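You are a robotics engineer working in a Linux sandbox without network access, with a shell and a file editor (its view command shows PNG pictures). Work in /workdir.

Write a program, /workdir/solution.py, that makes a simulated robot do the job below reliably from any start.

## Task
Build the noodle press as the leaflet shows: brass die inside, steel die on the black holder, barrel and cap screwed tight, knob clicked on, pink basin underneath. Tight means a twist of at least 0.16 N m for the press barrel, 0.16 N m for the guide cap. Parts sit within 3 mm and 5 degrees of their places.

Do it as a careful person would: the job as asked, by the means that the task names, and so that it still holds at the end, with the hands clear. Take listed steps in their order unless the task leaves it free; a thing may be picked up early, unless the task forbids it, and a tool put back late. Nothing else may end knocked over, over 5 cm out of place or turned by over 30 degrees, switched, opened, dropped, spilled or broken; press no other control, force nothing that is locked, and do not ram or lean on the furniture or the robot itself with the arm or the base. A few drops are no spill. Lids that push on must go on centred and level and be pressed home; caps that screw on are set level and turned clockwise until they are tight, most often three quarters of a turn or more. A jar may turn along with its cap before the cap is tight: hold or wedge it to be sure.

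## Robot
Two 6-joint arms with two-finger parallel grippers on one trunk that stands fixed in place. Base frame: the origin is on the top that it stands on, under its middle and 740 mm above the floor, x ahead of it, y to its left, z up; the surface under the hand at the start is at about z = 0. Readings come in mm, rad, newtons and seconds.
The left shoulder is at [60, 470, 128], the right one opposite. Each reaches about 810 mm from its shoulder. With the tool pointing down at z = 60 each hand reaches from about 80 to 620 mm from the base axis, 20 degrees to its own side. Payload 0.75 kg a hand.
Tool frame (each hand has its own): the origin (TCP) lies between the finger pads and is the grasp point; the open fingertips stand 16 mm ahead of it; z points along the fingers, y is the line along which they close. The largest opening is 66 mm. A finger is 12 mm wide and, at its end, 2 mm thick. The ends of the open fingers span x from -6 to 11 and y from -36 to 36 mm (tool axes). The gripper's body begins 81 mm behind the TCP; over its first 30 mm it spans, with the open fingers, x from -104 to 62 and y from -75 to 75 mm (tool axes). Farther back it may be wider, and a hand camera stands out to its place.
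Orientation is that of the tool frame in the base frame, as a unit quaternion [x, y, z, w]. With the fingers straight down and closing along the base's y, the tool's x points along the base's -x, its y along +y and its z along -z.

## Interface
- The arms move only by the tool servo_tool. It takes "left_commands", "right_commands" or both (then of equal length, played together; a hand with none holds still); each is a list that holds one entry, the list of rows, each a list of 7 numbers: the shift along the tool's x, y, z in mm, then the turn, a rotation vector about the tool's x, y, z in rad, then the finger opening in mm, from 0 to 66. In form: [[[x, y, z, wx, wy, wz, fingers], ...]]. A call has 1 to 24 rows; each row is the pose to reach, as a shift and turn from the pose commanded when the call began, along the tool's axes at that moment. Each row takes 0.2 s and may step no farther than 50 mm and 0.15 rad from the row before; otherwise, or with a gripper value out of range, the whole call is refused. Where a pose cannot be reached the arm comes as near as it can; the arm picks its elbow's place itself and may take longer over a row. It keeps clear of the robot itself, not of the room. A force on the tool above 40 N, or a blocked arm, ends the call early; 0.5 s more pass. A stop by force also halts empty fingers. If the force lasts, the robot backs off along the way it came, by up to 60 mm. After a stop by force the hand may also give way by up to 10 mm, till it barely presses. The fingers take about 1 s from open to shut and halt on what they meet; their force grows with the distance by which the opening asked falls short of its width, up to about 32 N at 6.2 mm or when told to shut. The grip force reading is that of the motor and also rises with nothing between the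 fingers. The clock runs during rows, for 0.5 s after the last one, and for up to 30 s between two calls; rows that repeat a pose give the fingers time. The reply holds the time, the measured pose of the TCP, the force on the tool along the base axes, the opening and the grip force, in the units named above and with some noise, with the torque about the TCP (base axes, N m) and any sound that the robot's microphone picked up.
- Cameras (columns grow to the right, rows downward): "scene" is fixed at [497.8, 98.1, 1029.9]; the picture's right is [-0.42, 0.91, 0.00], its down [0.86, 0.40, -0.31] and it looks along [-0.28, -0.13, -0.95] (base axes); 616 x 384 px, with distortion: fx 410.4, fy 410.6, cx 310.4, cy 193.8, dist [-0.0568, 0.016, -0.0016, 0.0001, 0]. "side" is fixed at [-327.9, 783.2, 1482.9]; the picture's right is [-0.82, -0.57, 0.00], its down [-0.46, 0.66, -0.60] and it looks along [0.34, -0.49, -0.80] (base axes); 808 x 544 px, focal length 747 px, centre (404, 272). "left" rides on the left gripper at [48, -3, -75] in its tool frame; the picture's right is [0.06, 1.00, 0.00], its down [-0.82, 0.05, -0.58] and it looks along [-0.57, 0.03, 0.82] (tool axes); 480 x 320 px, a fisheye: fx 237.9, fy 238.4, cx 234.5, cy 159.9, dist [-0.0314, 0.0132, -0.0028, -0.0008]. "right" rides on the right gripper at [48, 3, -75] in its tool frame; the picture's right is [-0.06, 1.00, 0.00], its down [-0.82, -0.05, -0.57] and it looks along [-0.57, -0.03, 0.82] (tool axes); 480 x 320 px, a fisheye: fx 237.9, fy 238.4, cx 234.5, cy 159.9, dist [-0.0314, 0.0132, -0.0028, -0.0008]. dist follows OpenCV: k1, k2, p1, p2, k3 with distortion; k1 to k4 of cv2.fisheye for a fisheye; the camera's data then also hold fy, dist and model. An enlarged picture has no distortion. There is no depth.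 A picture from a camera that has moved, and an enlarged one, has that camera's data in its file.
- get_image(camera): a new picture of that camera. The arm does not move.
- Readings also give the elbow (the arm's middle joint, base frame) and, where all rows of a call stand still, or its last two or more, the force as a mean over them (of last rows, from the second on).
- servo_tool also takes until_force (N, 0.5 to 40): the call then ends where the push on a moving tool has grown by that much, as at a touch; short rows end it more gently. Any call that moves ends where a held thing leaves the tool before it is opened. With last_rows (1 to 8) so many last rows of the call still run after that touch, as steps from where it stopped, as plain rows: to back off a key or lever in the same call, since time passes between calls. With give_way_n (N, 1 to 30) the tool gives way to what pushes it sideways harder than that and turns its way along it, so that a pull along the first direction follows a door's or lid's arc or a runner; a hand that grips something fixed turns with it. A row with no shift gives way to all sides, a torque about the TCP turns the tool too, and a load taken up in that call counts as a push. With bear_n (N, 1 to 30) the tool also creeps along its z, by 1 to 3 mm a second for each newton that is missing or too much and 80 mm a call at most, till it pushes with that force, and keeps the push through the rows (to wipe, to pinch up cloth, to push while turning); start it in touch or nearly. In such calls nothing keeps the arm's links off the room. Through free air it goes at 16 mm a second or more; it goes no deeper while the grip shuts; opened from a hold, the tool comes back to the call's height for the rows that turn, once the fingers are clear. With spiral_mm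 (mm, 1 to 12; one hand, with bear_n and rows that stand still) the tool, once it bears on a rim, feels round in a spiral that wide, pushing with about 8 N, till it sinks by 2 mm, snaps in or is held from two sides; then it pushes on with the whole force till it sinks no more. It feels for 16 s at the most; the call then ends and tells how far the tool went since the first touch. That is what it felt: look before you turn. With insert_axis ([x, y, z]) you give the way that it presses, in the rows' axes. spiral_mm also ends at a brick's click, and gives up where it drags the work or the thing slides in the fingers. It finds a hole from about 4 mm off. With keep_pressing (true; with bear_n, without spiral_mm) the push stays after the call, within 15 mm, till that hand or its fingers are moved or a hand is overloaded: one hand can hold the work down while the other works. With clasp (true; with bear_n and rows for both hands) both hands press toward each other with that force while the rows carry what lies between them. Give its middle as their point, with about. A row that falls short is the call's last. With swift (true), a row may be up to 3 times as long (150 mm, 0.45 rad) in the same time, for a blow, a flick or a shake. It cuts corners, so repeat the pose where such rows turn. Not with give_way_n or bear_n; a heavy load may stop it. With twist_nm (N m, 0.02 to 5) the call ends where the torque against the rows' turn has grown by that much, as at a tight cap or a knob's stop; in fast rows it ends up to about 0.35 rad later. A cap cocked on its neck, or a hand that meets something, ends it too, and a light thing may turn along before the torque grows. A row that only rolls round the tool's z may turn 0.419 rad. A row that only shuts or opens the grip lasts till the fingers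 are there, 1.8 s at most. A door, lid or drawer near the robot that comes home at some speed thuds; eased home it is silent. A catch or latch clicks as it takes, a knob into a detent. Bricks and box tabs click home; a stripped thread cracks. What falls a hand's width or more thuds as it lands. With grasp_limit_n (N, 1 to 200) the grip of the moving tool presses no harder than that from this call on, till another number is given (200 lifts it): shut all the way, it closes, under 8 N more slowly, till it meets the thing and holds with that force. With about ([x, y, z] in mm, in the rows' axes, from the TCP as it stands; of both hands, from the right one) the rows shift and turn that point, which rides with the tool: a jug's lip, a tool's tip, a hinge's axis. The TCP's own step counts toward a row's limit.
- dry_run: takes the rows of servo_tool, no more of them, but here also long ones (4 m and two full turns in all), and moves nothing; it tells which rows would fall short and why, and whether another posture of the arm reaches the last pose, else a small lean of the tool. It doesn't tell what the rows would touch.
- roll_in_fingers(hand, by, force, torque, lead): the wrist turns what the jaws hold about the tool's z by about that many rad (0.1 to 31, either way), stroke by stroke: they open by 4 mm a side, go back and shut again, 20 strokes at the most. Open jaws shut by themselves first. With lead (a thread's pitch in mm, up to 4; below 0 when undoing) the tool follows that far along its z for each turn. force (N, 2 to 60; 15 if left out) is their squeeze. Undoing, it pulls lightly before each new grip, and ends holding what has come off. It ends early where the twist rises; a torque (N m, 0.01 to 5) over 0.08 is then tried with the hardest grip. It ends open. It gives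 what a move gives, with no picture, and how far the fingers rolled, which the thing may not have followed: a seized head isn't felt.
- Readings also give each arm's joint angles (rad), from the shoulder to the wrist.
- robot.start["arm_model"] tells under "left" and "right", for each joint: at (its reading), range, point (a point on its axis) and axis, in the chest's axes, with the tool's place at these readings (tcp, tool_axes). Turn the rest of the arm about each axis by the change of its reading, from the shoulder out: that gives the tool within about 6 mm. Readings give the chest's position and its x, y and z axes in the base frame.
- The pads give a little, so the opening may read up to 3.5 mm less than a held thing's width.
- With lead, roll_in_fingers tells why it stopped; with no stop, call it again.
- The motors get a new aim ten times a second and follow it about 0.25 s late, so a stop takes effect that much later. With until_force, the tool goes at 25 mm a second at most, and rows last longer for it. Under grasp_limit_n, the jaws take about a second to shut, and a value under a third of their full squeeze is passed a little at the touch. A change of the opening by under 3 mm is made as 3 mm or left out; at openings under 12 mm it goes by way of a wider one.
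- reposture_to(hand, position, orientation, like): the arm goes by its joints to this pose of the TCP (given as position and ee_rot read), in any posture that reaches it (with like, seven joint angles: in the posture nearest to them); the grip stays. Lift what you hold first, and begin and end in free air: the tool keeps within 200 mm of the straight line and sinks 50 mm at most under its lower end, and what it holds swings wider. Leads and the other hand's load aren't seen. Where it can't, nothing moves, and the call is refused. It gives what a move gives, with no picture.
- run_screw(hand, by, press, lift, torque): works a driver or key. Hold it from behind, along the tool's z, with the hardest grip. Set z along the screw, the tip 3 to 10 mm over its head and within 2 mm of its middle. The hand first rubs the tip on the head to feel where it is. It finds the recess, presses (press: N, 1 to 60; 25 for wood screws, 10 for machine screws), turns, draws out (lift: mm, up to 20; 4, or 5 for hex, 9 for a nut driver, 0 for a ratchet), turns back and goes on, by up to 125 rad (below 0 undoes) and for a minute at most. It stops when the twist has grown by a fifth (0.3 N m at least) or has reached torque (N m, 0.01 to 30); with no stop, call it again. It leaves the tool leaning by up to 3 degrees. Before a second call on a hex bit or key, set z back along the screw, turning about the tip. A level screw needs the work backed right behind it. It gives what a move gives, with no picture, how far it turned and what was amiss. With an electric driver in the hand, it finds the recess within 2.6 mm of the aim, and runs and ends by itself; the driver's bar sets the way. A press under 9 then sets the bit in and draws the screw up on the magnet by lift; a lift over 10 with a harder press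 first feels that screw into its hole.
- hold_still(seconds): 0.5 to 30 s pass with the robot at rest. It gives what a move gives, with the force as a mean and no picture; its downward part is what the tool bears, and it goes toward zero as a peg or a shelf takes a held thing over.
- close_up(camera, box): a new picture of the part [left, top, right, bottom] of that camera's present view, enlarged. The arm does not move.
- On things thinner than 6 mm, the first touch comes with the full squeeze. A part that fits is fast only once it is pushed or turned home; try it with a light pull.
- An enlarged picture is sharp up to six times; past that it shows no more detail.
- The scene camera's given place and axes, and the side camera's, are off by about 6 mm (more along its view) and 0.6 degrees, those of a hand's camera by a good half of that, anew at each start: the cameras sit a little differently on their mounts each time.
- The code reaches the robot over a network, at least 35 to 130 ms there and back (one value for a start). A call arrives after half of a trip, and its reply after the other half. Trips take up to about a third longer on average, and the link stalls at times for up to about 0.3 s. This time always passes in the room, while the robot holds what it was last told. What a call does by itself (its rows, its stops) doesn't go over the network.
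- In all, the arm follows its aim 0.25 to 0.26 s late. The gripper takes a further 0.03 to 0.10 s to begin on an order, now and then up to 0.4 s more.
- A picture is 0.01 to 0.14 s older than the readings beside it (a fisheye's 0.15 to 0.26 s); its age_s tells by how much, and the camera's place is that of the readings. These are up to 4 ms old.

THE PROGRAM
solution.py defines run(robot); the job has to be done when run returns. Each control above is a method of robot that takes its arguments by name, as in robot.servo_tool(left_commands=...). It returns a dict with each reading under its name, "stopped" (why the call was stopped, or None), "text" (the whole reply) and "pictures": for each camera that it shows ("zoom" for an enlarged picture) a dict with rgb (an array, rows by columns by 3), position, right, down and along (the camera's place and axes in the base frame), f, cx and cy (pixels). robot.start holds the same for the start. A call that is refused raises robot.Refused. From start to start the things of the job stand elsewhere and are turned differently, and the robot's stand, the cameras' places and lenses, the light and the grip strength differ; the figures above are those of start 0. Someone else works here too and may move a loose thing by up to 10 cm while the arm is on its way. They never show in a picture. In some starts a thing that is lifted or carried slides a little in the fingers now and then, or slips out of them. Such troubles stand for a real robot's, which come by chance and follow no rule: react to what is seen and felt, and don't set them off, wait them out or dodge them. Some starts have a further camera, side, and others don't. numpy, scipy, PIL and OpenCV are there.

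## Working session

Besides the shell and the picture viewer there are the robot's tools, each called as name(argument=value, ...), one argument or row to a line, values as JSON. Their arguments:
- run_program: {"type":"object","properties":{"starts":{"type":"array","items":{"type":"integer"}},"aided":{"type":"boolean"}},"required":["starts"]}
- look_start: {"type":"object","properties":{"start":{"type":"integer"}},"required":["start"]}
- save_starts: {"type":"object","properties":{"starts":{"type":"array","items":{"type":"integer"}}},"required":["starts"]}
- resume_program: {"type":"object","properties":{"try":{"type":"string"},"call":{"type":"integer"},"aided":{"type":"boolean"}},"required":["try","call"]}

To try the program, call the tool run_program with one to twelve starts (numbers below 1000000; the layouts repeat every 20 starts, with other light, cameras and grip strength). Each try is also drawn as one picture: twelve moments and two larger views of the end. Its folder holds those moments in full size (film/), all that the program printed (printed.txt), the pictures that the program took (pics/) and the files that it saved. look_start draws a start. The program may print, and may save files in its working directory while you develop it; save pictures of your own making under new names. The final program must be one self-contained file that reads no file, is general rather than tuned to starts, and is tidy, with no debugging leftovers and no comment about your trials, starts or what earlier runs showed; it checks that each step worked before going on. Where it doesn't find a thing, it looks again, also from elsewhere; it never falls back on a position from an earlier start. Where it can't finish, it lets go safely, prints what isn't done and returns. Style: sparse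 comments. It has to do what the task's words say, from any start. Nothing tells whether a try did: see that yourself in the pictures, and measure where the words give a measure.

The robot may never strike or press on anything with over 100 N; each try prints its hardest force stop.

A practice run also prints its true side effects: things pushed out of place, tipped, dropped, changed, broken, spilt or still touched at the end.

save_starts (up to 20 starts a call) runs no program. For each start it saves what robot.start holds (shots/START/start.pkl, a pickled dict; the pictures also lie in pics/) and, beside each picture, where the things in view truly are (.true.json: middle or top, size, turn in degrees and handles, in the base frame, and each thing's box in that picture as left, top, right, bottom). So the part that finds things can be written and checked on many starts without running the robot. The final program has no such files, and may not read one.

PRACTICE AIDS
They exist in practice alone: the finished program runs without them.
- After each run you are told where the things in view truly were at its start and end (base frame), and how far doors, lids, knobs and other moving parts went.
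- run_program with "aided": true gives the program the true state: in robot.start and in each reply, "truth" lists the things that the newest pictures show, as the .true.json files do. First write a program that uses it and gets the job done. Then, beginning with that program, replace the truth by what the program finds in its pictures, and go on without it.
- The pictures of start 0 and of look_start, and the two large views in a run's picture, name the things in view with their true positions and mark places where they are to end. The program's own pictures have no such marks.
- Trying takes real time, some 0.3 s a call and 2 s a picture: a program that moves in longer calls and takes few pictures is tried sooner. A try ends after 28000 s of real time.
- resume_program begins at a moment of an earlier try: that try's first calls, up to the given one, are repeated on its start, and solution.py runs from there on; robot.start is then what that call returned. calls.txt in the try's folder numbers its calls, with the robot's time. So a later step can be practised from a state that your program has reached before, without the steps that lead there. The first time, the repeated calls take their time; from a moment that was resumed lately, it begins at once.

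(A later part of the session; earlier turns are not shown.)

```bash
cd /workdir && cat src/f_job.py
```

```text
# ---------------------------------------------------------------- handling

RAKE = 55


def backed(T, d):
    return T @ frame(-d * Z)


def spun(T, angles):
    """A pose at each of some turns about its own z."""
    return T @ np.array([frame(R=rot(a * Z)) for a in angles])


def yaws(T, step=10):
    """A turned part's pose at each turn about its axis, from the one with its y level."""
    start = np.arctan2(T[2, 1], T[2, 0]) if abs(T[2, 2]) < 0.9 else -np.arctan2(T[1, 0], T[0, 0])
    return spun(T, start + np.arange(0, 360, step) * DEG)


def overhead(part, T, tool):
    """How far the tool has to back off for its fingertips to be clear of a part."""
    top = carry(T, part.balls()[:, :3])[:, 2].max()
    return np.clip((top + 10 - carry(tool, 16 * Z)[2]) / max(-tool[2, 2], 0.1), 20, 55)


class Handling(Bench):
    """Taking parts up and putting them down."""

    def rate(self, arm, part, stages, width, spare=1.0, without=()):
        """The cost of each choice of tool poses, one for each stage, that the arm passes in turn."""
        q = np.stack([arm.joints_for(tools) for tools in stages], 1)
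        room = arm.room(q).min(1) - 9 * (np.ptp(q, axis=1).max(1) > 1.2)
        cost = 4 * np.maximum(0, 0.3 - room) + 0.15 * np.abs(q[:, 0, 3]) + 0.1 * np.abs(q[:, 0, 5]) + arm.wariness(q).max(1)
        cost[(room < 0.04 * spare - 0.04) | (backed(stages[0], 100)[:, 2, 3] < 45)] = np.inf
        ok = np.isfinite(cost)
        if ok.any():
            balls = hand_balls(width)
            fixed, loose = (arm.clearances(q[ok], solids, balls).min(1) for solids in (self.fixtures(part), self.loose(part, *without)))
            tips = np.r_[np.clip(balls[:, 2] + 40, 0, 50) / 3, np.zeros(8)]
            crowding = 0.1 * np.maximum(0, 20 - np.minimum(fixed + tips, loose).min(1))
            cost[ok] += np.where(np.minimum(fixed, loose - 1.5).min(1) > 2.5 * spare, crowding, np.inf)
        return cost

    def rate_grasps(self, arm, part, tools, **options):
        stages = [tools, backed(tools, 30), backed(tools, 60), backed(tools, 85), shifted(tools, 50 * Z)]
        return self.rate(arm, part, stages, part.opening, **options)

    def takes(self, arm, part, T, G, **options):
        """The tool's best pose for a grasp on a part that rests at T, and its cost."""
        tools = yaws(T) @ G
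        cost = self.rate_grasps(arm, part, tools, **options)
        return tools[cost.argmin()], cost.min()

    def lose(self, part, T):
        part.pose, part.last, part.mounted = None, carry(T, part.middle), False
        raise Trouble(f"the {part.name} is not where it should be")

    def review(self, view, part):
        """Looks whether the loose things round a part are where they were."""
        for other in self.parts:
            if other is not part and other.pose is not None and not other.mounted and gap(other.pose, part.pose)[0] < 170:
                exposed = other.exposed(view, other.pose, self.screens(view, other))
                if exposed > 0.6:
                    seen = self.measure(other, view, other.pose, [15, 15, 2, 0.02, 0.02, 0.15], 20)
                    if seen.share > 0.55:
                        other.pose = self.grounded(other, other.rested(seen.pose))
                    elif exposed > 0.95 and seen.share < 0.35:
                        self.lose(other, other.pose)

    def pick(self, arm, part, G):
        tool, T = self.takes(arm, part, part.pose, G)[0], part.pose
        over, wobble = overhead(part, T, tool), 0.02 if part.last is None else 0.05
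        self.park(self.other(arm))
        arm.opening = part.opening
        arm.go(arm.joints_for(backed(tool, over + 35)), self.solids(arm))
        for reach in (16, 6, 4):
            view = arm.look()
            seen = self.measure(part, view, T, [reach, reach, 4, wobble, wobble, 0.15], reach)
            if seen.share < 0.5:
                self.lose(part, T)
            T = min(yaws(part.rested(seen.pose), 2), key=lambda U: gap(U @ G, tool)[1])
            part.pose, tool = self.grounded(part, T), T @ G
            if reach == 16:
                self.review(view, part)
                if np.isinf(self.rate_grasps(arm, part, (part.pose @ inv(T) @ tool)[None], spare=0)[0]):
                    raise Trouble(f"the way to the {part.name} is too tight")
                arm.move(backed(tool, over))
            elif reach == 6:
                arm.move(tool)
        arm.settle(tool, part.pad, 1.5, 1.5, 5)
        holding = inv(arm.pose) @ T
        arm.grip(0)
        note("gripped", arm.width, arm.reply[arm.side + "_finger_force"], carry(holding, part.hold * Z) - carry(inv(G), part.hold * Z))
        if not part.fills(arm.width):
            arm.grip(part.opening)
            self.lose(part, T)
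        holding[1, 3] -= (holding @ G)[1, 3]
        rest = part.pose
        arm.held, arm.holding, part.pose, part.mounted, part.turns = part, holding, None, False, 0.0
        arm.move(shifted(arm.pose, self.headroom(arm) * Z))
        self.check_hold(arm, arm.look())
        if carry(arm.holding @ G, part.pad)[2] - part.pad[2] > 0.4 * part.purchase and rest[2, 3] < 70:
            self.put_down(arm, [rest, *self.rests(part)])
            raise Trouble(f"the {part.name} slid in the fingers")

    def headroom(self, arm):
        """How far to lift the held part straight up: little off the press, or under its arm."""
        P = carry(arm.pose @ arm.holding, arm.held.balls(48)[:, :3])
        lifts = np.arange(0, 51, 5)
        room = distance(self.model.solids(self.stand)[:4], P + lifts[:, None, None] * Z).min(1)
        blocked = lifts[room < min(room[0] - 1, 3)]
        return 12 if P[:, 2].min() > 70 else max(blocked[0] - 15, 3) if len(blocked) else 50

    def check_hold(self, arm, view):
        """Measures how the part sits in the fingers; it may have slid down or swung in them."""
        part, T, axes = arm.held, view.tool @ arm.holding, view.tool[:3, :3]
        fits = [self.measure(part, view, T, [3, 2, 3, 0.03, 0.08, 0.03], 4, axes)]
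        for drop, angle in ((0, 0), (0, 0.35), (0, -0.35), (15, 0), (30, 0), (0, 0.7), (0, -0.7)):
            if best_fit(fits).share < 0.64 and drop < part.height / 2:
                slid = shifted(turned(T, angle * axes[:, 1], carry(view.tool, part.pad)), -drop * Z)
                fits.append(self.measure(part, view, slid, [10, 2, 10, 0.05, 0.3, 0.05], 12, axes).doubted(0.1))
        if best_fit(fits).share < 0.5:
            raise Trouble(f"the {part.name} is not seen in the fingers")
        arm.holding = inv(view.tool) @ best_fit(fits).pose

    def release(self, arm):
        part = arm.held
        arm.follow([arm.joints])
        part.pose, arm.held = arm.pose @ arm.holding, None
        arm.grip(min(66, part.across + 14))
        arm.move(backed(arm.pose, 30))

    def free_places(self, part):
        """Places with room all round, the handiest first."""
        P = table_grid((40, 500), (-400, 401), 10, 20).reshape(-1, 3)
        reserved = [] if isinstance(part, Basin) else [self.model.keep_free(self.stand)]
        room = distance([*self.fixtures(part)[1:], *self.loose(part), *reserved], P) - part.size
        score = np.minimum(room, 60) - 0.15 * np.hypot(P[:, 0] - 240, np.abs(P[:, 1]) - 240)
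        places = []
        for place in P[room > 10][np.argsort(-score[room > 10])]:
            if all(np.linalg.norm(place - other) > 60 for other in places):
                places.append(place)
        return places

    def rests(self, part):
        """Poses in which a part may be put down, upright ones first."""
        places = self.free_places(part)
        return [part.resting(place, degrees, yaw * DEG) for degrees in sorted(part.tilts) if degrees < 180
                for place in places[:10 if degrees else None] for yaw in range(0, 360 if degrees else 1, 30)]

    def put_down(self, arm, rests):
        part = arm.held
        for T in rests:
            tool, cost = self.takes(arm, part, T, inv(arm.holding), spare=0)
            if np.isfinite(cost):
                break
        else:
            raise Trouble(f"no place to put the {part.name} down")
        self.park(self.other(arm))
        arm.go(arm.joints_for(shifted(tool, 50 * Z)), self.solids(arm))
        arm.move(shifted(tool, 8 * Z))
        arm.move(shifted(tool, -4 * Z), 4)
        self.release(arm)
        part.pose = self.grounded(part, part.pose)


# ---------------------------------------------------------------- the job

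class Job(Handling):

    def mounts(self, arm, part, G, **options):
        """The tool's best pose at a part's seat, the way to it, and its cost."""
        tools, choices = yaws(self.stand @ frame(part.seat)) @ G, [(None, None, np.inf)]
        for way in part.ways_in():
            steps = np.vstack([np.linspace(a, b, 3)[:2] for a, b in zip(way, way[1:])])
            if distance(self.loose(part), carry(self.stand, part.seat + part.balls()[:, :3] + steps[:, None])).min() > 8:
                cost = self.rate(arm, part, [tools, backed(tools, 25), *(shifted(tools, step) for step in steps)], part.across + 12, **options)
                choices.append((tools[cost.argmin()], way, cost.min()))
        return min(choices, key=lambda choice: choice[2])

    def holds(self, part):
        """The arms and grasps with which a part can be set on its seat, the best first."""
        rated = [(dislike + self.mounts(arm, part, G)[2], arm, G) for G, dislike in part.grasps() for arm in self.arms]
        return sorted((hold for hold in rated if np.isfinite(hold[0])), key=lambda hold: hold[0])

    def best_hold(self, part, T, holds, **options):
        least, best = np.inf, None
        for cost, arm, G in holds:
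            if cost < least:
                cost += self.takes(arm, part, T, G, **options)[1]
                if cost < least:
                    least, best = cost, (arm, G)
        return best

    def shift(self, part, rests):
        """Moves a part to the first of some resting poses that one grasp can bring it to."""
        rated = [(dislike + self.takes(arm, part, part.pose, G)[1], arm, G) for G, dislike in part.other_grasps() for arm in self.arms]
        holds = sorted((hold for hold in rated if np.isfinite(hold[0])), key=lambda hold: hold[0])
        for T in rests if holds else ():
            hold = self.best_hold(part, T, holds)
            if hold:
                note("SHIFT", part.name, hold[0].side, T[:3, 3], tilt(T) / DEG)
                self.pick(hold[0], part, hold[1])
                self.put_down(hold[0], [T, *self.rests(part)])
                return True
        return False

    def rakes(self, part, way):
        """The arms and tool poses from which the tips of the shut fingers can push a part one way, with their costs."""
        balls, middle = hand_balls(0), carry(part.pose, part.middle)
        R = np.array([attitude(yaw * DEG, lean * DEG) for yaw in range(0, 360, 30) for lean in (-25, 0, 25, 50)])
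        hands = (balls[:, :3] - TIP) @ np.swapaxes(R, 1, 2)
        for height in part.lowest(part.pose) + np.array([6, min(part.radius, part.height / 2), min(1.3 * part.radius, 0.7 * part.height)]):
            tips = np.r_[middle[:2], height] - np.arange(0, 120, 2)[:, None] * way
            free = (distance(part.solids(part.pose), hands[:, None] + tips[:, None]) - balls[:, 3]).min(2) > 3
            tools = np.array([frame(tips[row.argmax()] - turn @ TIP, turn) for turn, row in zip(R, free)])
            for arm in self.arms:
                cost = self.rate(arm, part, [tools, shifted(tools, 30 * Z), shifted(tools, 70 * Z), shifted(tools, RAKE * way)], 0)
                yield cost.min() + height / 40, arm, tools[cost.argmin()]

    def rake(self, part):
        """Pushes a part that can't be gripped to where it can."""
        choices, around = [], [*self.fixtures(part)[1:], *self.loose(part)]
        P, holds = carry(part.pose, part.balls()[:, :3]), [(0, arm, G) for G, _ in part.other_grasps()[::2] for arm in self.arms]
        for way in circle_of(12, 1):
            room = distance(around, P + np.linspace(0, RAKE, 6)[:, None, None] * way).min(1)
            if room.min() > min(room[0], 3) - 1 and self.best_hold(part, shifted(part.pose, RAKE * way), holds):
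                choices += [(cost - min(room[-1], 40) / 40, arm, tool, way) for cost, arm, tool in self.rakes(part, way) if np.isfinite(cost)]
        if not choices:
            return False
        _, arm, tool, way = min(choices, key=lambda choice: choice[0])
        note("RAKE", part.name, arm.side, way, carry(tool, TIP), 180 - tilt(tool) / DEG)
        self.park(self.other(arm))
        arm.opening = 0
        arm.go(arm.joints_for(shifted(tool, 70 * Z)), self.solids(arm))
        arm.settle(shifted(tool, 20 * Z), TIP, 1.5, 4, 4)
        arm.move(tool, 6)
        part.last, part.pose = carry(part.pose, part.middle) + RAKE * way, None
        arm.move(shifted(tool, RAKE * way), 4)
        arm.move(shifted(tool, (RAKE - 8) * way + 70 * Z))
        arm.grip(66)
        self.find(arm.look())
        return True

    def fetch(self, part):
        """Takes a part up in a way that can set it on; moves it or its neighbours first if need be."""
        for _ in range(5):
            holds = self.holds(part)
            hold = self.best_hold(part, part.pose, holds)
            if hold:
                note("PLAN", part.name, hold[0].side, 180 - tilt(hold[1]) / DEG, len(holds))
                self.pick(hold[0], part, hold[1])
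                return hold[0]
            good = [hold for hold in holds if hold[0] < holds[0][0] + 1.3]
            handy = (T for T in self.rests(part) if self.best_hold(part, T, good))
            righter = (T for T in self.rests(part) if tilt(T) < tilt(part.pose) - 0.5)
            if self.shift(part, chain(handy, righter)):
                continue
            crowded = part.pose if holds else self.stand @ frame(part.seat)
            others = [other for other in self.parts if other is not part and not other.mounted and gap(other.pose, crowded)[0] < 220]
            if not any(self.shift(other, [T for T in self.rests(other) if gap(T, crowded)[0] > 230])
                       for other in sorted(others, key=lambda other: gap(other.pose, crowded)[0])) and not self.rake(part):
                break
        raise Trouble(f"no way to bring the {part.name} to its place")

    # --- setting on

    def upright(self, arm, foot):
        """The tool's pose, with the least turn, that holds the part upright with its foot at a place."""
        T = arm.pose @ arm.holding
        return frame(foot, rot(swing(T[:3, 2], Z)) @ T[:3, :3]) @ inv(arm.holding)

    def align(self, arm, foot):
        """Brings the held part's foot to a place, till a picture shows it there."""
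        for _ in range(4):
            self.check_hold(arm, self.sight(arm))
            note("off", arm.foot - foot, tilt(arm.pose @ arm.holding) / DEG)
            if np.hypot(*(arm.foot - foot)[:2]) < 1.1 and abs(arm.foot[2] - foot[2]) < 3.5 and tilt(arm.pose @ arm.holding) < 1.8 * DEG:
                break
            arm.settle(self.upright(arm, foot), arm.holding[:3, 3], 0.9, 3)

    def lower(self, arm, foot):
        """Lowers the held part in short steps, and feels for the way where it is caught."""
        while arm.foot[2] > foot[2] + 4:
            start = arm.foot[2]
            arm.settle(self.upright(arm, np.r_[foot[:2], max(foot[2], start - 16)]), arm.holding[:3, 3], 1.8, 4, 2)
            if arm.foot[2] > start - 1:
                if arm.foot[2] < foot[2] + 7:
                    return
                arm.bear(6, 3, spiral_mm=4)
                note("FELT", start, arm.foot)
                if arm.foot[2] > start - 3:
                    raise Trouble(f"the {arm.held.name} is caught on its way down")

    def pass_gate(self, arm, seat, gate):
        """Lines the part up over a tight place and lowers it through; where it is caught, it tries anew."""
        part = arm.held
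        goal, through = (gate - 12, gate - 5) if gate > 20 else (-4, part.slack)
        for aside in (0, 0, 1.5, -1.5, 3, -3):
            place = seat + aside * unit(np.cross(arm.pose[:3, 1], Z))
            self.align(arm, place + (gate + 5) * Z)
            arm.move(self.upright(arm, place + goal * Z), 5)
            for feel in (False, True)[:1 if isinstance(part, Plunger) else 2]:
                if feel:
                    arm.bear(3, 5, spiral_mm=4)
                self.check_hold(arm, self.sight(arm))
                note("GATE", gate, feel, arm.foot - seat, tilt(arm.pose @ arm.holding) / DEG, arm.reply[arm.side + "_wrist_force"])
                if arm.foot[2] < seat[2] + through:
                    return
        raise Trouble(f"the {part.name} is caught on its way down")

    def withdraw(self, arm):
        """Takes the held part off the press, or out from under it, by the clearest way."""
        seat, solids = carry(self.stand, arm.held.seat), self.solids(arm)

        def merit(way):
            places = np.vstack([np.linspace(a, b, 8) for a, b in zip([arm.foot - seat, *way], way)])[4:]
            q = arm.joints_for(np.array([shifted(arm.pose, seat + P - arm.foot) for P in places]))
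            room = np.minimum(arm.clearance(q, solids), 100 * arm.room(q) + 5)
            return room.min() + 0.1 * np.minimum(room, 30).mean()

        for P in max(arm.held.ways_out(arm.foot - seat), key=merit, default=()):
            arm.move(shifted(arm.pose, seat + P - arm.foot))

    def mount(self, arm, part):
        seat = carry(self.stand, part.seat)
        if np.hypot(*(arm.foot - seat)[:2]) > 20:
            self.withdraw(arm)
            tool, way, cost = self.mounts(arm, part, inv(arm.holding), spare=0)
            if np.isinf(cost):
                raise Trouble(f"no way to set the {part.name} on")
            arm.go(arm.joints_for(shifted(tool, way[0])), self.solids(arm))
            self.check_hold(arm, self.sight(arm))
            for step in way[1:-1]:
                arm.move(self.upright(arm, seat + step))
        for gate in part.gates:
            if arm.foot[2] > seat[2] + gate - 12:
                self.lower(arm, seat + (gate + 5) * Z)
                self.pass_gate(arm, seat, gate)
        if arm.foot[2] > seat[2] + part.slack:
            self.lower(arm, seat + 12 * Z)
            arm.move(self.upright(arm, seat - 3 * Z), 5)
        if isinstance(part, Basin):
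            self.align(arm, seat)

    # --- fastening

    def plan_strokes(self, part):
        """The arm, the grasp and the turns about the neck (first, last, and where the hand comes in) for long strokes with little lean."""
        choices, angles, seat = [], -np.arange(0, 720, 10) * DEG, self.stand @ frame(part.seat)
        for arm in self.arms:
            for lean in range(-40, 41, 5):
                G = part.grasp(lean, part.turning)
                tools = spun(seat, angles[:36]) @ G
                good = np.tile(np.isfinite(self.rate(arm, part, [tools, shifted(tools, -6 * Z)], 66, spare=2)), 2)
                entry = np.tile(np.isfinite(self.rate(arm, part, [tools, backed(tools, overhead(part, seat, tools[0]))], 66)), 2)
                q = np.tile(arm.joints_for(tools), (2, 1))
                for first in np.flatnonzero(good[:36]):
                    last = first
                    while last < first + 24 and good[last + 1] and np.abs(q[last + 1] - q[last]).max() < 0.5:
                        last += 1
                    if last > first + 3 and entry[first:last - 2].any():
                        cost = 12 / (last - first) + abs(lean) / 30 - 0.1 * arm.room(q[first:last + 1]).min()
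                        choices.append((cost, arm, G, *angles[[first, last, first + entry[first:].argmax()]]))
        if not choices:
            raise Trouble(f"no way to turn the {part.name}")
        return min(choices, key=lambda choice: choice[0])[1:]

    def straddle(self, arm, part, tool):
        """Brings the open fingers down round a part on the press."""
        above = backed(tool, overhead(part, part.pose, tool))
        self.park(self.other(arm))
        arm.opening = 66
        arm.go(arm.joints_for(above), self.solids(arm))
        for _ in range(3):
            self.sight(arm)
            arm.settle(above, part.pad, 1.2, 4, 5)
            arm.move(tool, 8)
            self.sight(arm)
            note("straddle", (arm.pose - tool)[:3, 3], arm.reply[arm.side + "_wrist_force"])
            if gap(arm.pose, tool)[0] < 6:
                return
            arm.move(above)
        raise Trouble(f"the fingers don't get round the {part.name}")

    def screw(self, part):
        arm, G, first, last, entry = self.plan_strokes(part)
        note("strokes", arm.side, 180 - tilt(G) / DEG, first / DEG, last / DEG, entry / DEG)
        middle = (first + last) / 2

        def tool(angle, sink=0.0):
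            depth = min(part.turns * PITCH + sink, part.seat[2] - part.tight)
            return self.stand @ frame(part.seat - depth * Z, rot(angle * Z)) @ G

        def arc(a, b, lead=0.0):
            angles = np.linspace(a, b, int(abs(b - a) / 0.12) + 2)[1:]
            return arm.joints_for(np.array([tool(angle, lead * (a - angle) / (2 * np.pi)) for angle in angles]))

        def reached():
            return middle + wrap(rotvec(inv(self.stand) @ arm.pose @ inv(G))[2] - middle)

        self.straddle(arm, part, tool(entry))
        start, tight = entry, False
        while not tight and part.turns < 5:
            arm.settle(tool(start), part.pad, 1.3, 2.5, 4)
            arm.grip(0)
            if not part.fills(arm.width):
                arm.grip(66)
                self.lose(part, part.pose)
            stopped = arm.follow(arc(start, last, PITCH), rest=False, twist_nm=0.3)
            note("stroke", part.turns, arm.width, reached() / DEG, arm.twist, arm.reply[arm.side + "_wrist_force"], stopped)
            tight = bool(stopped) and self.tighten(arm, carry(arm.aim, inv(G)[:3, 3]))
            part.turns += (start - reached()) / (2 * np.pi)
            if not tight:
                arm.follow([arm.joints])
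            elif part.turns < 0.7:
                arm.follow(arc(reached(), start, PITCH))
            arm.grip(66)
            start = entry if tight else first
            arm.follow(arc(reached(), start))
            self.sight(arm)
            note("back", (arm.pose - tool(start))[:3, 3])
        arm.move(backed(arm.pose, overhead(part, part.pose, arm.pose) - 6))
        seen = self.measure(part, self.sight(arm), self.stand @ frame(part.tight * Z), [1.5, 1.5, 4, 0.03, 0.03, 0.01], 6)
        note("screwed", tight, part.turns, seen.pose[2, 3] - part.tight, tilt(seen.pose) / DEG)
        low = tight and part.turns > 2.4 or seen.pose[2, 3] < part.tight + 3.2
        if not (tight and low):
            part.pose, part.mounted, part.turns = seen.pose, low or tight and part.turns > 0.7, part.turns * tight
            raise Trouble(f"the {part.name} doesn't screw down")
        part.pose, part.fast = self.stand @ frame(part.tight * Z), True
        self.model.fixed.append(part)

    def tighten(self, arm, axis):
        """Turns on in small steps till the twist is well over that asked for, with the wrist's friction."""
        for _ in range(10):
            arm.send([turned(arm.aim, -0.045 * Z, axis)] * 2)
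            note("tighten", arm.twist)
            if arm.twist > 0.45:
                return True
        return False

    def press(self, arm, forces):
        """Pushes down till the knob is heard to snap on, or the hand slides."""
        start = arm.pose[2, 3]
        for force in forces:
            if not arm.heard_snap and arm.pose[2, 3] > start - 8:
                arm.bear(force, 10)
                note("press", force, arm.pose[2, 3] - start, arm.reply[arm.side + "_wrist_force"])
        return arm.heard_snap

    def push_home(self, part):
        """Presses the knob on with the tips of the shut fingers."""
        grasps = [(abs(lean) / 20, arm, part.grasp(lean, part.height + 13)) for lean in range(-40, 41, 5) for arm in self.arms]
        hold = self.best_hold(part, part.pose, sorted(grasps, key=lambda hold: hold[0]))
        if not hold:
            raise Trouble(f"no way to press the {part.name}")
        arm, tool = hold[0], self.takes(hold[0], part, part.pose, hold[1])[0]
        tool = shifted(tool, (part.pose[:3, 3] - carry(tool, TIP)) * [1, 1, 0])
        self.park(self.other(arm))
        arm.opening, arm.heard_snap = 0, False
        arm.go(arm.joints_for(shifted(tool, 25 * Z)), self.solids(arm))
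        self.sight(arm)
        arm.settle(tool, TIP, 1.5, 2.5, 4)
        arm.bear(5, 8)
        part.fast = self.press(arm, (18, 23, 28))
        arm.move(shifted(tool, 15 * Z))
        arm.grip(66)
        part.fast = part.fast or self.inspect(part, arm) and part.pose[2, 3] < part.seat[2] + 0.7
        if not part.fast:
            raise Trouble(f"the {part.name} doesn't click on")

    # --- the whole

    def fit_part(self, part):
        if not part.mounted:
            arm = self.fetch(part)
            arm.heard_snap = False
            self.mount(arm, part)
            if isinstance(part, Knob):
                part.mounted = part.fast = self.press(arm, (15, 18, 21))
            self.release(arm)
            if not part.done and not self.inspect(part, arm):
                raise Trouble(f"the {part.name} doesn't sit right")
        if not part.fast:
            self.screw(part) if part.tight else self.push_home(part)

    def let_go(self):
        """Puts down what is held and draws the hands back."""
        for arm in self.arms:
            if arm.held:
                with suppress(Trouble):
                    self.check_hold(arm, arm.look())
                self.withdraw(arm)
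                if arm.clearance(arm.joints, self.solids(arm)) < 10:
                    arm.follow(arm.paced([arm.joints, arm.raised(arm.joints, 10)]))
                self.put_down(arm, self.rests(arm.held))
            elif arm.clearance(arm.joints, self.solids(arm)) < 20:
                arm.retreat(self.solids(arm))

    def recover(self, afresh):
        """Frees the hands and finds what was lost; afresh, also the part that is next."""
        self.let_go()
        for part in self.undone()[:afresh]:
            if part.pose is not None and not part.mounted and part.lowest(part.pose) < 10:
                part.last, part.pose = carry(part.pose, part.middle), None
        if self.missing():
            self.find(*(arm.look() for arm in self.arms if not arm.parked))

    def advance(self):
        """Looks the work over and fits the first part that isn't done. Returns whether there was one."""
        for attempt in range(8):
            try:
                if attempt:
                    self.recover(attempt > 1)
                self.look_over()
                self.find()
                for part in self.undone()[:1]:
                    self.fit_part(part)
                    note("DONE", part.name); truth(NAMES[part.name])
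                    return True
                return False
            except Trouble as trouble:
                note("TROUBLE", trouble); truth(*[NAMES[p.name] for p in self.undone()[:1]]); print(len(DEV["robot"].log), trouble)
                reason = trouble
                for arm in self.arms:
                    if not arm.parked and not self.missing():
                        arm.snags.append(arm.joints)
        raise reason

    def build(self):
        self.survey()
        for _ in range(2 * len(self.parts)):
            if not self.advance():
                return


def run(robot):
    job = Job(robot)
    try:
        job.build()
    except (Trouble, robot.Refused) as trouble:
        print("Stopped:", trouble)
        with suppress(Trouble, robot.Refused):
            job.let_go()
    with suppress(Trouble, robot.Refused):
        job.park()
    print("Not done: " + ", ".join(part.name for part in job.undone()) if job.undone() else "The press is built.")
```

```bash
cd /workdir && cat src/e_bench.py && cat dev/p8.py
```

```text
# ---------------------------------------------------------------- the bench

def red_rings(view):
    P = table_grid((40, 560), (-260, 260), 84, 2)
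    x, y = np.mgrid[-46:47:2, -46:47:2]
    r = np.hypot(x, y)
    band = (r > 24) & (r < 36)
    kernel = (1.0 * band - (r < 20) - ((r > 39) & (r < 45) & (x < 20))) / band.sum()
    return [P[i] for i in peaks(cv2.filter2D(colour_share(view, P, "red"), -1, kernel), 0.25, 20, 3)]


def best_fit(fits):
    return max(fits, key=lambda seen: seen.share, default=Fit(ORIGIN, 0.0, None))


class Bench:
    """What stands where, and how that is found out."""

    def __init__(self, robot):
        self.arms = Arm(robot, "right"), Arm(robot, "left")
        self.cameras = [FixedCamera(robot, name) for name in ("scene", "side") if name in robot.start["pictures"]]
        self.parts = Basin(), SteelDie(), BrassDie(), Barrel(), Plunger(), Cap(), Knob()
        self.model, self.stand = Stand(), None
        self.backdrop = Leaflet().solids(frame(400 * X), 2000)

    def other(self, arm):
        return self.arms[arm is self.arms[0]]

    def missing(self):
        return [part for part in self.parts if part.pose is None and all(arm.held is not part for arm in self.arms)]

    def undone(self):
        return [part for part in self.parts if not part.done]

    def fixtures(self, *without):
        stand = [] if self.stand is None else self.model.solids(self.stand)
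        mounted = [solid for part in self.parts if part.mounted and part not in without for solid in part.solids(part.pose)]
        return [table, *robot_solids(), *self.backdrop, *stand, *mounted]

    def loose(self, *without):
        return [solid for part in self.parts if part.pose is not None and not part.mounted and part not in without
                for solid in part.solids(part.pose)]

    def solids(self, arm, *without):
        """All that an arm must keep clear of, with the room that missing parts may take."""
        unsure = [cylinder(ORIGIN, 2000, 0, 130) if part.last is None else cylinder(frame(part.last * [1, 1, 0]), 170, 0, max(part.height, 60))
                  for part in self.missing()]
        return [*self.fixtures(*without), *self.loose(*without), *unsure, self.other(arm).solid()]

    def screens(self, view, *without):
        """What may hide a part in a view."""
        held = view.camera.held if view.tool is not None else None
        return [*self.fixtures(*without)[1:], *self.loose(*without),
                *(held.solids(view.tool @ view.camera.holding) if held and held not in without else [])]

    def park(self, *arms):
        for arm in arms or self.arms:
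            if not arm.parked:
                arm.go(arm.park, self.solids(arm))

    # --- the stand

    def survey(self):
        for arm in self.arms:
            arm.follow(arm.paced([arm.joints, arm.raised(arm.joints, 70), arm.park]))
            arm.find_fingers(arm.look().pic)
        for view in self.overviews([np.array([x, 0, 50]) for x in (300, 200, 400)]):
            seen = self.see_stand(view)
            if seen.share > 0.6:
                break
        else:
            raise Trouble("the stand is not in sight")
        self.stand = frame(seen.pose[:3, 3] * [1, 1, 0])
        self.backdrop = Leaflet().solids(shifted(self.stand, 215 * X), 2000)
        pics = [(arm, pic) for arm in self.arms for pic in self.calibrate(arm)]
        self.stand = shifted(self.stand, -np.mean([arm.errors[12:15] for arm in self.arms], 0) * [1, 1, 0])
        for arm in self.arms:
            arm.base_doubt = 3
            arm.refit(self.stand)
            note("errors", arm.side, arm.errors[:6] / DEG, arm.errors[12:18])
        note("stand", self.stand[:3, 3])
        for camera in self.cameras:
            seen = self.see_stand(camera.look())
            if seen.share > 0.6:
                camera.correction = self.stand @ inv(seen.pose)
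        self.see_leaflet([arm.view(pic) for arm, pic in pics] + [camera.look() for camera in self.cameras])
        for arm in self.arms:
            arm.view(arm.look().pic)

    def see_stand(self, view):
        fits = []
        for place in red_rings(view):
            T = frame(place * [1, 1, 0])
            if view.tool is None:
                zoom = view.camera.zoom(view, carry(T, Stand.middle), 170)
                fits.append(fit([zoom], self.model, T, [10, 10, 6, 0.008, 0.008, 0.02], [10, 6, 4, 2.5]))
            else:
                fits.append(fit([view], self.model, T, [20, 20, 15, 0.06, 0.06, 0.06], [16, 12, 8, 5, 3, 2]))
            note("see stand", fits[-1].share, fits[-1].pose[:3, 3], rotvec(fits[-1].pose) / DEG, show=(zoom if view.tool is None else view, self.model, fits[-1].pose, ()))
            if fits[-1].share > 0.7:
                break
        return best_fit(fits)

    def calibrate(self, arm):
        """Looks at the stand from postures that differ as much as may be."""
        self.park(self.other(arm))
        done, pics = [], []
        for far in (330, 290, 250, 220, 220, 220, 260, 300, 240):
            postures = arm.viewpoints(carry(self.stand, Stand.middle), far, self.solids(arm), sides=(-0.25, 0, 0.25) if done else (0,))
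            postures = postures[np.abs(postures[:, 5]) < 1.6]
            if not len(postures) or len(arm.sightings) >= 6:
                continue
            apart = np.linalg.norm((postures[:, None] - done) * [3, 2, 2, 1.5, 1.5, 0.7], axis=2).min(1) if done else -np.abs(postures[:, 5])
            done.append(postures[apart.argmax()])
            arm.go(done[-1], self.solids(arm))
            view = arm.look()
            if not arm.knows_fingers:
                arm.find_fingers(view.pic)
            seen = self.see_stand(view)
            if seen.share > 0.6:
                arm.calibrate(view, seen, self.stand)
            pics.append(view.pic)
        self.park(arm)
        if len(arm.sightings) < 3:
            raise Trouble(f"the {arm.side} hand's camera doesn't make out the stand")
        return pics

    def see_leaflet(self, views):
        E = Leaflet().edges(None)
        poses = np.array([self.stand @ frame((x, y, 0), rot(yaw * DEG * Z))
                          for x in range(200, 310, 4) for y in range(-140, 170, 6) for yaw in range(-10, 11, 2)])
        inner, outer = (np.swapaxes(poses[:, :3, :3] @ (E[:, :3] + d * E[:, 6:9]).T, 1, 2) + poses[:, None, :3, 3] for d in (-4, 4))
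        score = 0
        for view in views:
            a, b = view.project(inner), view.project(outer)
            score += (np.tanh(contrast(view.sample(a) - view.sample(b), E[:, 9:]) / 0.2) * view.inside(a) * view.inside(b)).mean(1) / len(views)
        note("leaflet", score.max(), poses[score.argmax()][:3, 3], rotvec(poses[score.argmax()])[2] / DEG)
        if score.max() > 0.12:
            self.backdrop = Leaflet().solids(poses[score.argmax()], 220)

    def sight(self, arm):
        """Takes a picture and corrects the arm's pose by the stand in it."""
        views = [arm.look()]
        others = [solid for part in self.parts if part.pose is not None and part not in self.model.fixed for solid in part.solids(part.pose)]
        others += arm.held.solids(views[0].tool @ arm.holding) if arm.held else []
        if len(visible_edges(views[0], self.model, self.stand, others)) < 150:
            views.append(arm.zoom(views[0], carry(self.stand, NECK), 300))
        seen = fit(views, self.model, self.stand, [4, 4, 4, 0.012, 0.012, 0.012], [6, 4, 2.5, 1.5], others)
        note("sight", seen.share, carry(seen.pose, NECK) - carry(self.stand, NECK), rotvec(seen.pose) / DEG, len(views), show=(views[-1], self.model, seen.pose, others))
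        if seen.share > 0.5:
            arm.calibrate(views[0], seen, self.stand)
        return arm.view(views[0].pic)

    # --- the parts

    def lookouts(self, place, far, leans=(-0.25, 0, 0.25)):
        """Brings each empty hand in turn to where its camera has a free view of a place."""
        for arm in sorted(self.arms, key=lambda arm: np.linalg.norm(arm.shoulder - place)):
            choices = (arm.viewpoints(place, far + more, self.solids(arm), leans) for more in (0, 40, 80) if not arm.held)
            postures = next((postures for postures in choices if len(postures)), None)
            if postures is not None:
                screens = [*self.fixtures(), *self.loose()]
                P = place + np.array(circle_of(8, 22))
                P = P[distance(screens, P) > 2]
                covered = [hidden(screens, P, eye, 0).sum() for eye in (arm.pose_at(postures) @ arm.mount)[:, :3, 3]]
                self.park(self.other(arm))
                arm.opening = 66
                arm.go(postures[(np.abs(postures[:, 3:] - [0, 1.2, 0]).sum(1) + covered).argmin()], self.solids(arm))
                yield arm

    def overviews(self, places):
        """Pictures from the fixed cameras, then from a hand over each place."""
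        for camera in self.cameras:
            self.park()
            yield camera.look()
        for place in places:
            for arm in self.lookouts(place, 290):
                yield arm.look()
                break

    def measure(self, part, view, T, spread, reach, axes=np.eye(3)):
        zoom, others = view.camera.zoom(view, carry(T, part.middle), part.size + reach), self.screens(view, part)
        seen = part.locate(zoom, T, spread, reach, others, axes)
        note("measure", part.name, seen.share, carry(seen.pose, part.middle) - carry(T, part.middle), swing(T[:3, 2], seen.pose[:3, 2]) / DEG, show=(zoom, part, seen.pose, others))
        return seen

    def inspect(self, part, *arms):
        """Looks whether a part sits in its place: from where the given arms are, then from afar."""
        seat, fits = self.stand @ frame(part.seat), []
        guess, sure = (seat, 0.7) if part.pose is None else (part.pose, 0.55)
        part.last = carry(guess, part.middle)
        for arm in chain(arms, self.lookouts(carry(seat, part.middle), 150 + part.size, (0, 0.25, 0.5))):
            view = self.sight(arm)
            seen = self.measure(part, view, guess, [4, 4, 3, 0.04, 0.04, 0.04], 8)
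            fits.append(seen if seen.share > 0.7 else best_fit([seen, self.cocked(part, view, seat).doubted(0.12)]))
            note("inspect", part.name, carry(inv(seat) @ fits[-1].pose, part.hold * Z) - part.hold * Z, tilt(fits[-1].pose) / DEG)
            if fits[-1].share > sure and part.sits(inv(seat) @ fits[-1].pose):
                part.pose, part.mounted = part.rested(fits[-1].pose), True
                return True
        part.pose, part.mounted = best_fit(fits).pose if best_fit(fits).share > sure else None, False
        return False

    def look_over(self):
        """Looks whether the parts that stay loose still sit: with the hands away, or else from near."""
        for part in self.parts[1::-1]:
            if part.done:
                self.park()
                seat, views = self.stand @ frame(part.seat), (camera.look() for camera in self.cameras)
                fits = (self.measure(part, view, seat, [4, 4, 0.3, 0.004, 0.004, 0.01], 8) for view in views)
                if not any(seen.share > 0.6 and part.sits(inv(seat) @ seen.pose) for seen in fits):
                    self.inspect(part)

    def cocked(self, part, view, seat):
        """The best fit for a part that leans on its seat."""
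        middle, others = carry(seat, part.middle), self.screens(view, part)
        zoom = view.camera.zoom(view, middle, part.size + 20)
        seen = best_fit([part.locate(zoom, turned(seat, 0.35 * way, middle), [8, 8, 6, 0.15, 0.15, 0.15], 12, others) for way in circle_of(6, 1)])
        note("cocked", part.name, seen.share, carry(seen.pose, part.middle) - middle, tilt(seen.pose) / DEG, show=(zoom, part, seen.pose, others))
        return seen

    def find(self, *views):
        """Finds the missing parts, in the given views if it can."""
        sweep = [np.array([x, y, 0]) for x, y in ((130, -170), (330, -250), (130, 170), (330, 250), (500, -300), (500, 300), (120, 0),
                                                  (0, -230), (0, 230), (300, -450), (300, 450), (300, 0))]
        for part in self.missing():
            if part.last is not None and np.linalg.norm((part.last - carry(self.stand, part.seat))[:2]) < 40:
                last, views = part.last, ()
                self.inspect(part)
                part.last = last
        places = [part.last * [1, 1, 0] for part in self.missing() if part.last is not None] + sweep
        leads = {part: [] for part in sorted(self.missing(), key=lambda part: -part.height * part.radius)}
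        for view in chain(views, self.overviews(places)) if leads else ():
            for part in leads:
                leads[part] += self.spot(view, part) if part.pose is None else []
            if view.tool is None:
                view.camera.before = view.camera.before or view
            if view.camera not in self.cameras[:-1]:
                for part in leads:
                    self.follow_up(part, leads[part])
                    leads[part] = []
            if not self.missing():
                return
        for part in self.missing():
            part.elusive = True
        if self.missing():
            raise Trouble("not found: " + ", ".join(part.name for part in self.missing()))

    def spot(self, view, part):
        """Likely fits for a part in a view. It is taken on one that is plain to see; from near, if it was lost."""
        others, fits, before = self.screens(view, part), [], view.camera.before if part.last is not None else None
        for place in blobs(view, before, part.colour, *part.patch):
            if part.elusive:
                ray = np.linspace(place + 120 * unit(view.eye - place), place, 60)
                place = next((P for P in ray if distance(others, P - part.patch[0] * Z) < 0), place)
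            on_arm = before and hidden([arm.solid() for arm in self.arms], place[None], view.eye, -15)[0]
            if distance(others, place) > 3 and not on_arm and best_fit(fits).share < 0.7:
                fits.append(self.recognise(view, part, place, part.tilts, 0.015 if view.tool is None else 0.04))
        if best_fit(fits).share > (0.7 if part.last is None else 0.8 if view.tool is not None else 1):
            part.pose = self.grounded(part, best_fit(fits).pose)
        return [seen for seen in fits if seen.share > (0.2 if before else 0.33 if view.tool is None else 0.42)]

    def follow_up(self, part, leads):
        """Examines the three likeliest places till the part is found."""
        def doubt(seen):
            return (0 if part.last is None else np.linalg.norm(seen.pose[:3, 3] - part.last) / 2000) - seen.share

        tried = []
        for seen in sorted(leads, key=doubt):
            place = carry(seen.pose, part.anchor)
            taken = distance(self.loose(part), place) < 0 or any(np.linalg.norm(place - other) < 25 for other in tried)
            if part.pose is None and len(tried) < 3 and not taken:
                self.examine(part, seen)
                tried.append(place)

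    def examine(self, part, lead):
        """Looks from near by how a part lies; one that was lost may lean on something."""
        odd = [degrees for degrees in range(20, 180, 23) if min(abs(degrees - np.array(part.tilts))) > 12]
        tilts, wobble = (part.tilts, 0.04) if part.last is None else ((*part.tilts, *odd), 0.12)
        fits, place = [lead.doubted(0.12)], carry(lead.pose, part.anchor)
        for arm in self.lookouts(place, 170 + part.size, (0.25, 0.5)):
            fits.append(self.recognise(arm.look(), part, place, tilts, wobble, lead.pose))
            if fits[-1].share > 0.75:
                break
        if best_fit(fits).share > 0.55:
            part.pose = self.grounded(part, best_fit(fits).pose)

    def guesses(self, view, part, place, degrees, others):
        """The likeliest pose at a tilt, and for a lying part the likeliest that points the other way."""
        poses = [part.resting(place, degrees, yaw) for yaw in np.arange(0, 360 if degrees % 180 else 1, min(15, 750 / part.height)) * DEG]
        poses = [shifted(T, (place - carry(T, part.anchor)) * [1, 1, 0] + self.floor(part, place) * Z) for T in poses]
        height = poses[0][2, 3]
        poses = [T for T, _ in sorted((slide(view, Outline(part), T, others, 22) for T in poses), key=lambda result: -result[1])]
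        for T in [poses[0], *[T for T in poses if T[:3, 2] @ poses[0][:3, 2] < -0.5][:1]]:
            sight = carry(T, part.middle) - view.eye
            yield shifted(T, sight * (height - T[2, 3]) / sight[2])

    def recognise(self, view, part, place, tilts, wobble, *hints):
        """The best fit for a part near a place, at any of some tilts or near a hinted pose."""
        fits, others = [], self.screens(view, part)
        view = view.camera.zoom(view, place, part.size + 30 + np.linalg.norm(part.middle - part.anchor))
        hinted = ((min(tilts, key=lambda degrees: abs(degrees * DEG - tilt(T))), slide(view, Outline(part), T, others, 22)[0]) for T in hints)
        for degrees, T in chain(hinted, ((degrees, T) for degrees in tilts for T in self.guesses(view, part, place, degrees, others))):
            T, share, information = part.locate(view, T, [6, 6, 1.5 if view.tool is None else 5, wobble, wobble, 0.15], 0, others)
            share *= min(1, part.exposed(view, T, others) / 0.85) ** 2 * (distance(others, carry(T, part.balls()[:, :3])).min() > -6)
            fits.append(Fit(T, share - (0.1 if part.last is None else 0.02) * (degrees != tilts[0]) - 0.03 * (degrees not in part.tilts), information))
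            note("recognise", part.name, degrees, share, carry(T, part.middle), show=(view, part, T, others))
            if share > 0.9 and not hints:
                break
        return best_fit(fits)

    def floor(self, part, place):
        """The height of what lies under a place: the table or the plate; anything, for a part not found there."""
        solids = [*self.fixtures(part), *self.loose(part)] if part.elusive else [table, self.model.solids(self.stand)[0]]
        heights = np.arange(0, max(place[2], 5))
        return heights[distance(solids, place * [1, 1, 0] + heights[:, None] * Z) < 0.1].max()

    def grounded(self, part, T):
        """The pose, lowered onto what is under it if it is near that."""
        floor = self.floor(part, carry(T, part.middle))
        return shifted(T, (floor - part.lowest(T)) * Z) if abs(part.lowest(T) - floor) < 7 else T
from p1 import *
import core
def plan_only(j,part):
    class Done(Exception): pass
    got=[]
    def note(*a,**k):
        if a[0]=='RAKE': got.append(a[1:]); raise Done
    core.note=note
    try: j.rake(part)
    except Done: pass
    return got
j=make(18); j.stand=frame((173,60,0)); j.backdrop=Leaflet().solids(frame((437,110,0)),220)
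for p in j.parts[:3]: p.pose=j.stand@frame(p.seat); p.mounted=True
b=j.parts[3]; b.pose=fits('049_start318')[264]['pose']; b.pose=j.grounded(b,b.pose); print(b.pose)
t=time.time(); print(plan_only(j,b),time.time()-t)
for p in j.parts[4:]+j.parts[2:3]:
    for deg in p.tilts:
        for yaw in (0,90,45):
            if deg%180==0 and yaw: continue
            keep=p.pose,p.mounted; p.mounted=False
            for x in np.arange(250,400,1.):
                p.pose=p.resting((x,-90,0) if 0 else (x,180,0),deg,yaw*DEG)
                if distance(j.backdrop,carry(p.pose,p.balls(48)[:,:3])).min()<-2: break
            b.pose=b.resting((200,350,0),93)
            h=j.best_hold(p,p.pose,[(0,a,G) for G,_ in p.other_grasps() for a in j.arms]); t=time.time()
            print(p.name,deg,yaw,x,'grasp' if h else plan_only(j,p),round(time.time()-t))
            p.pose,p.mounted=keep
```

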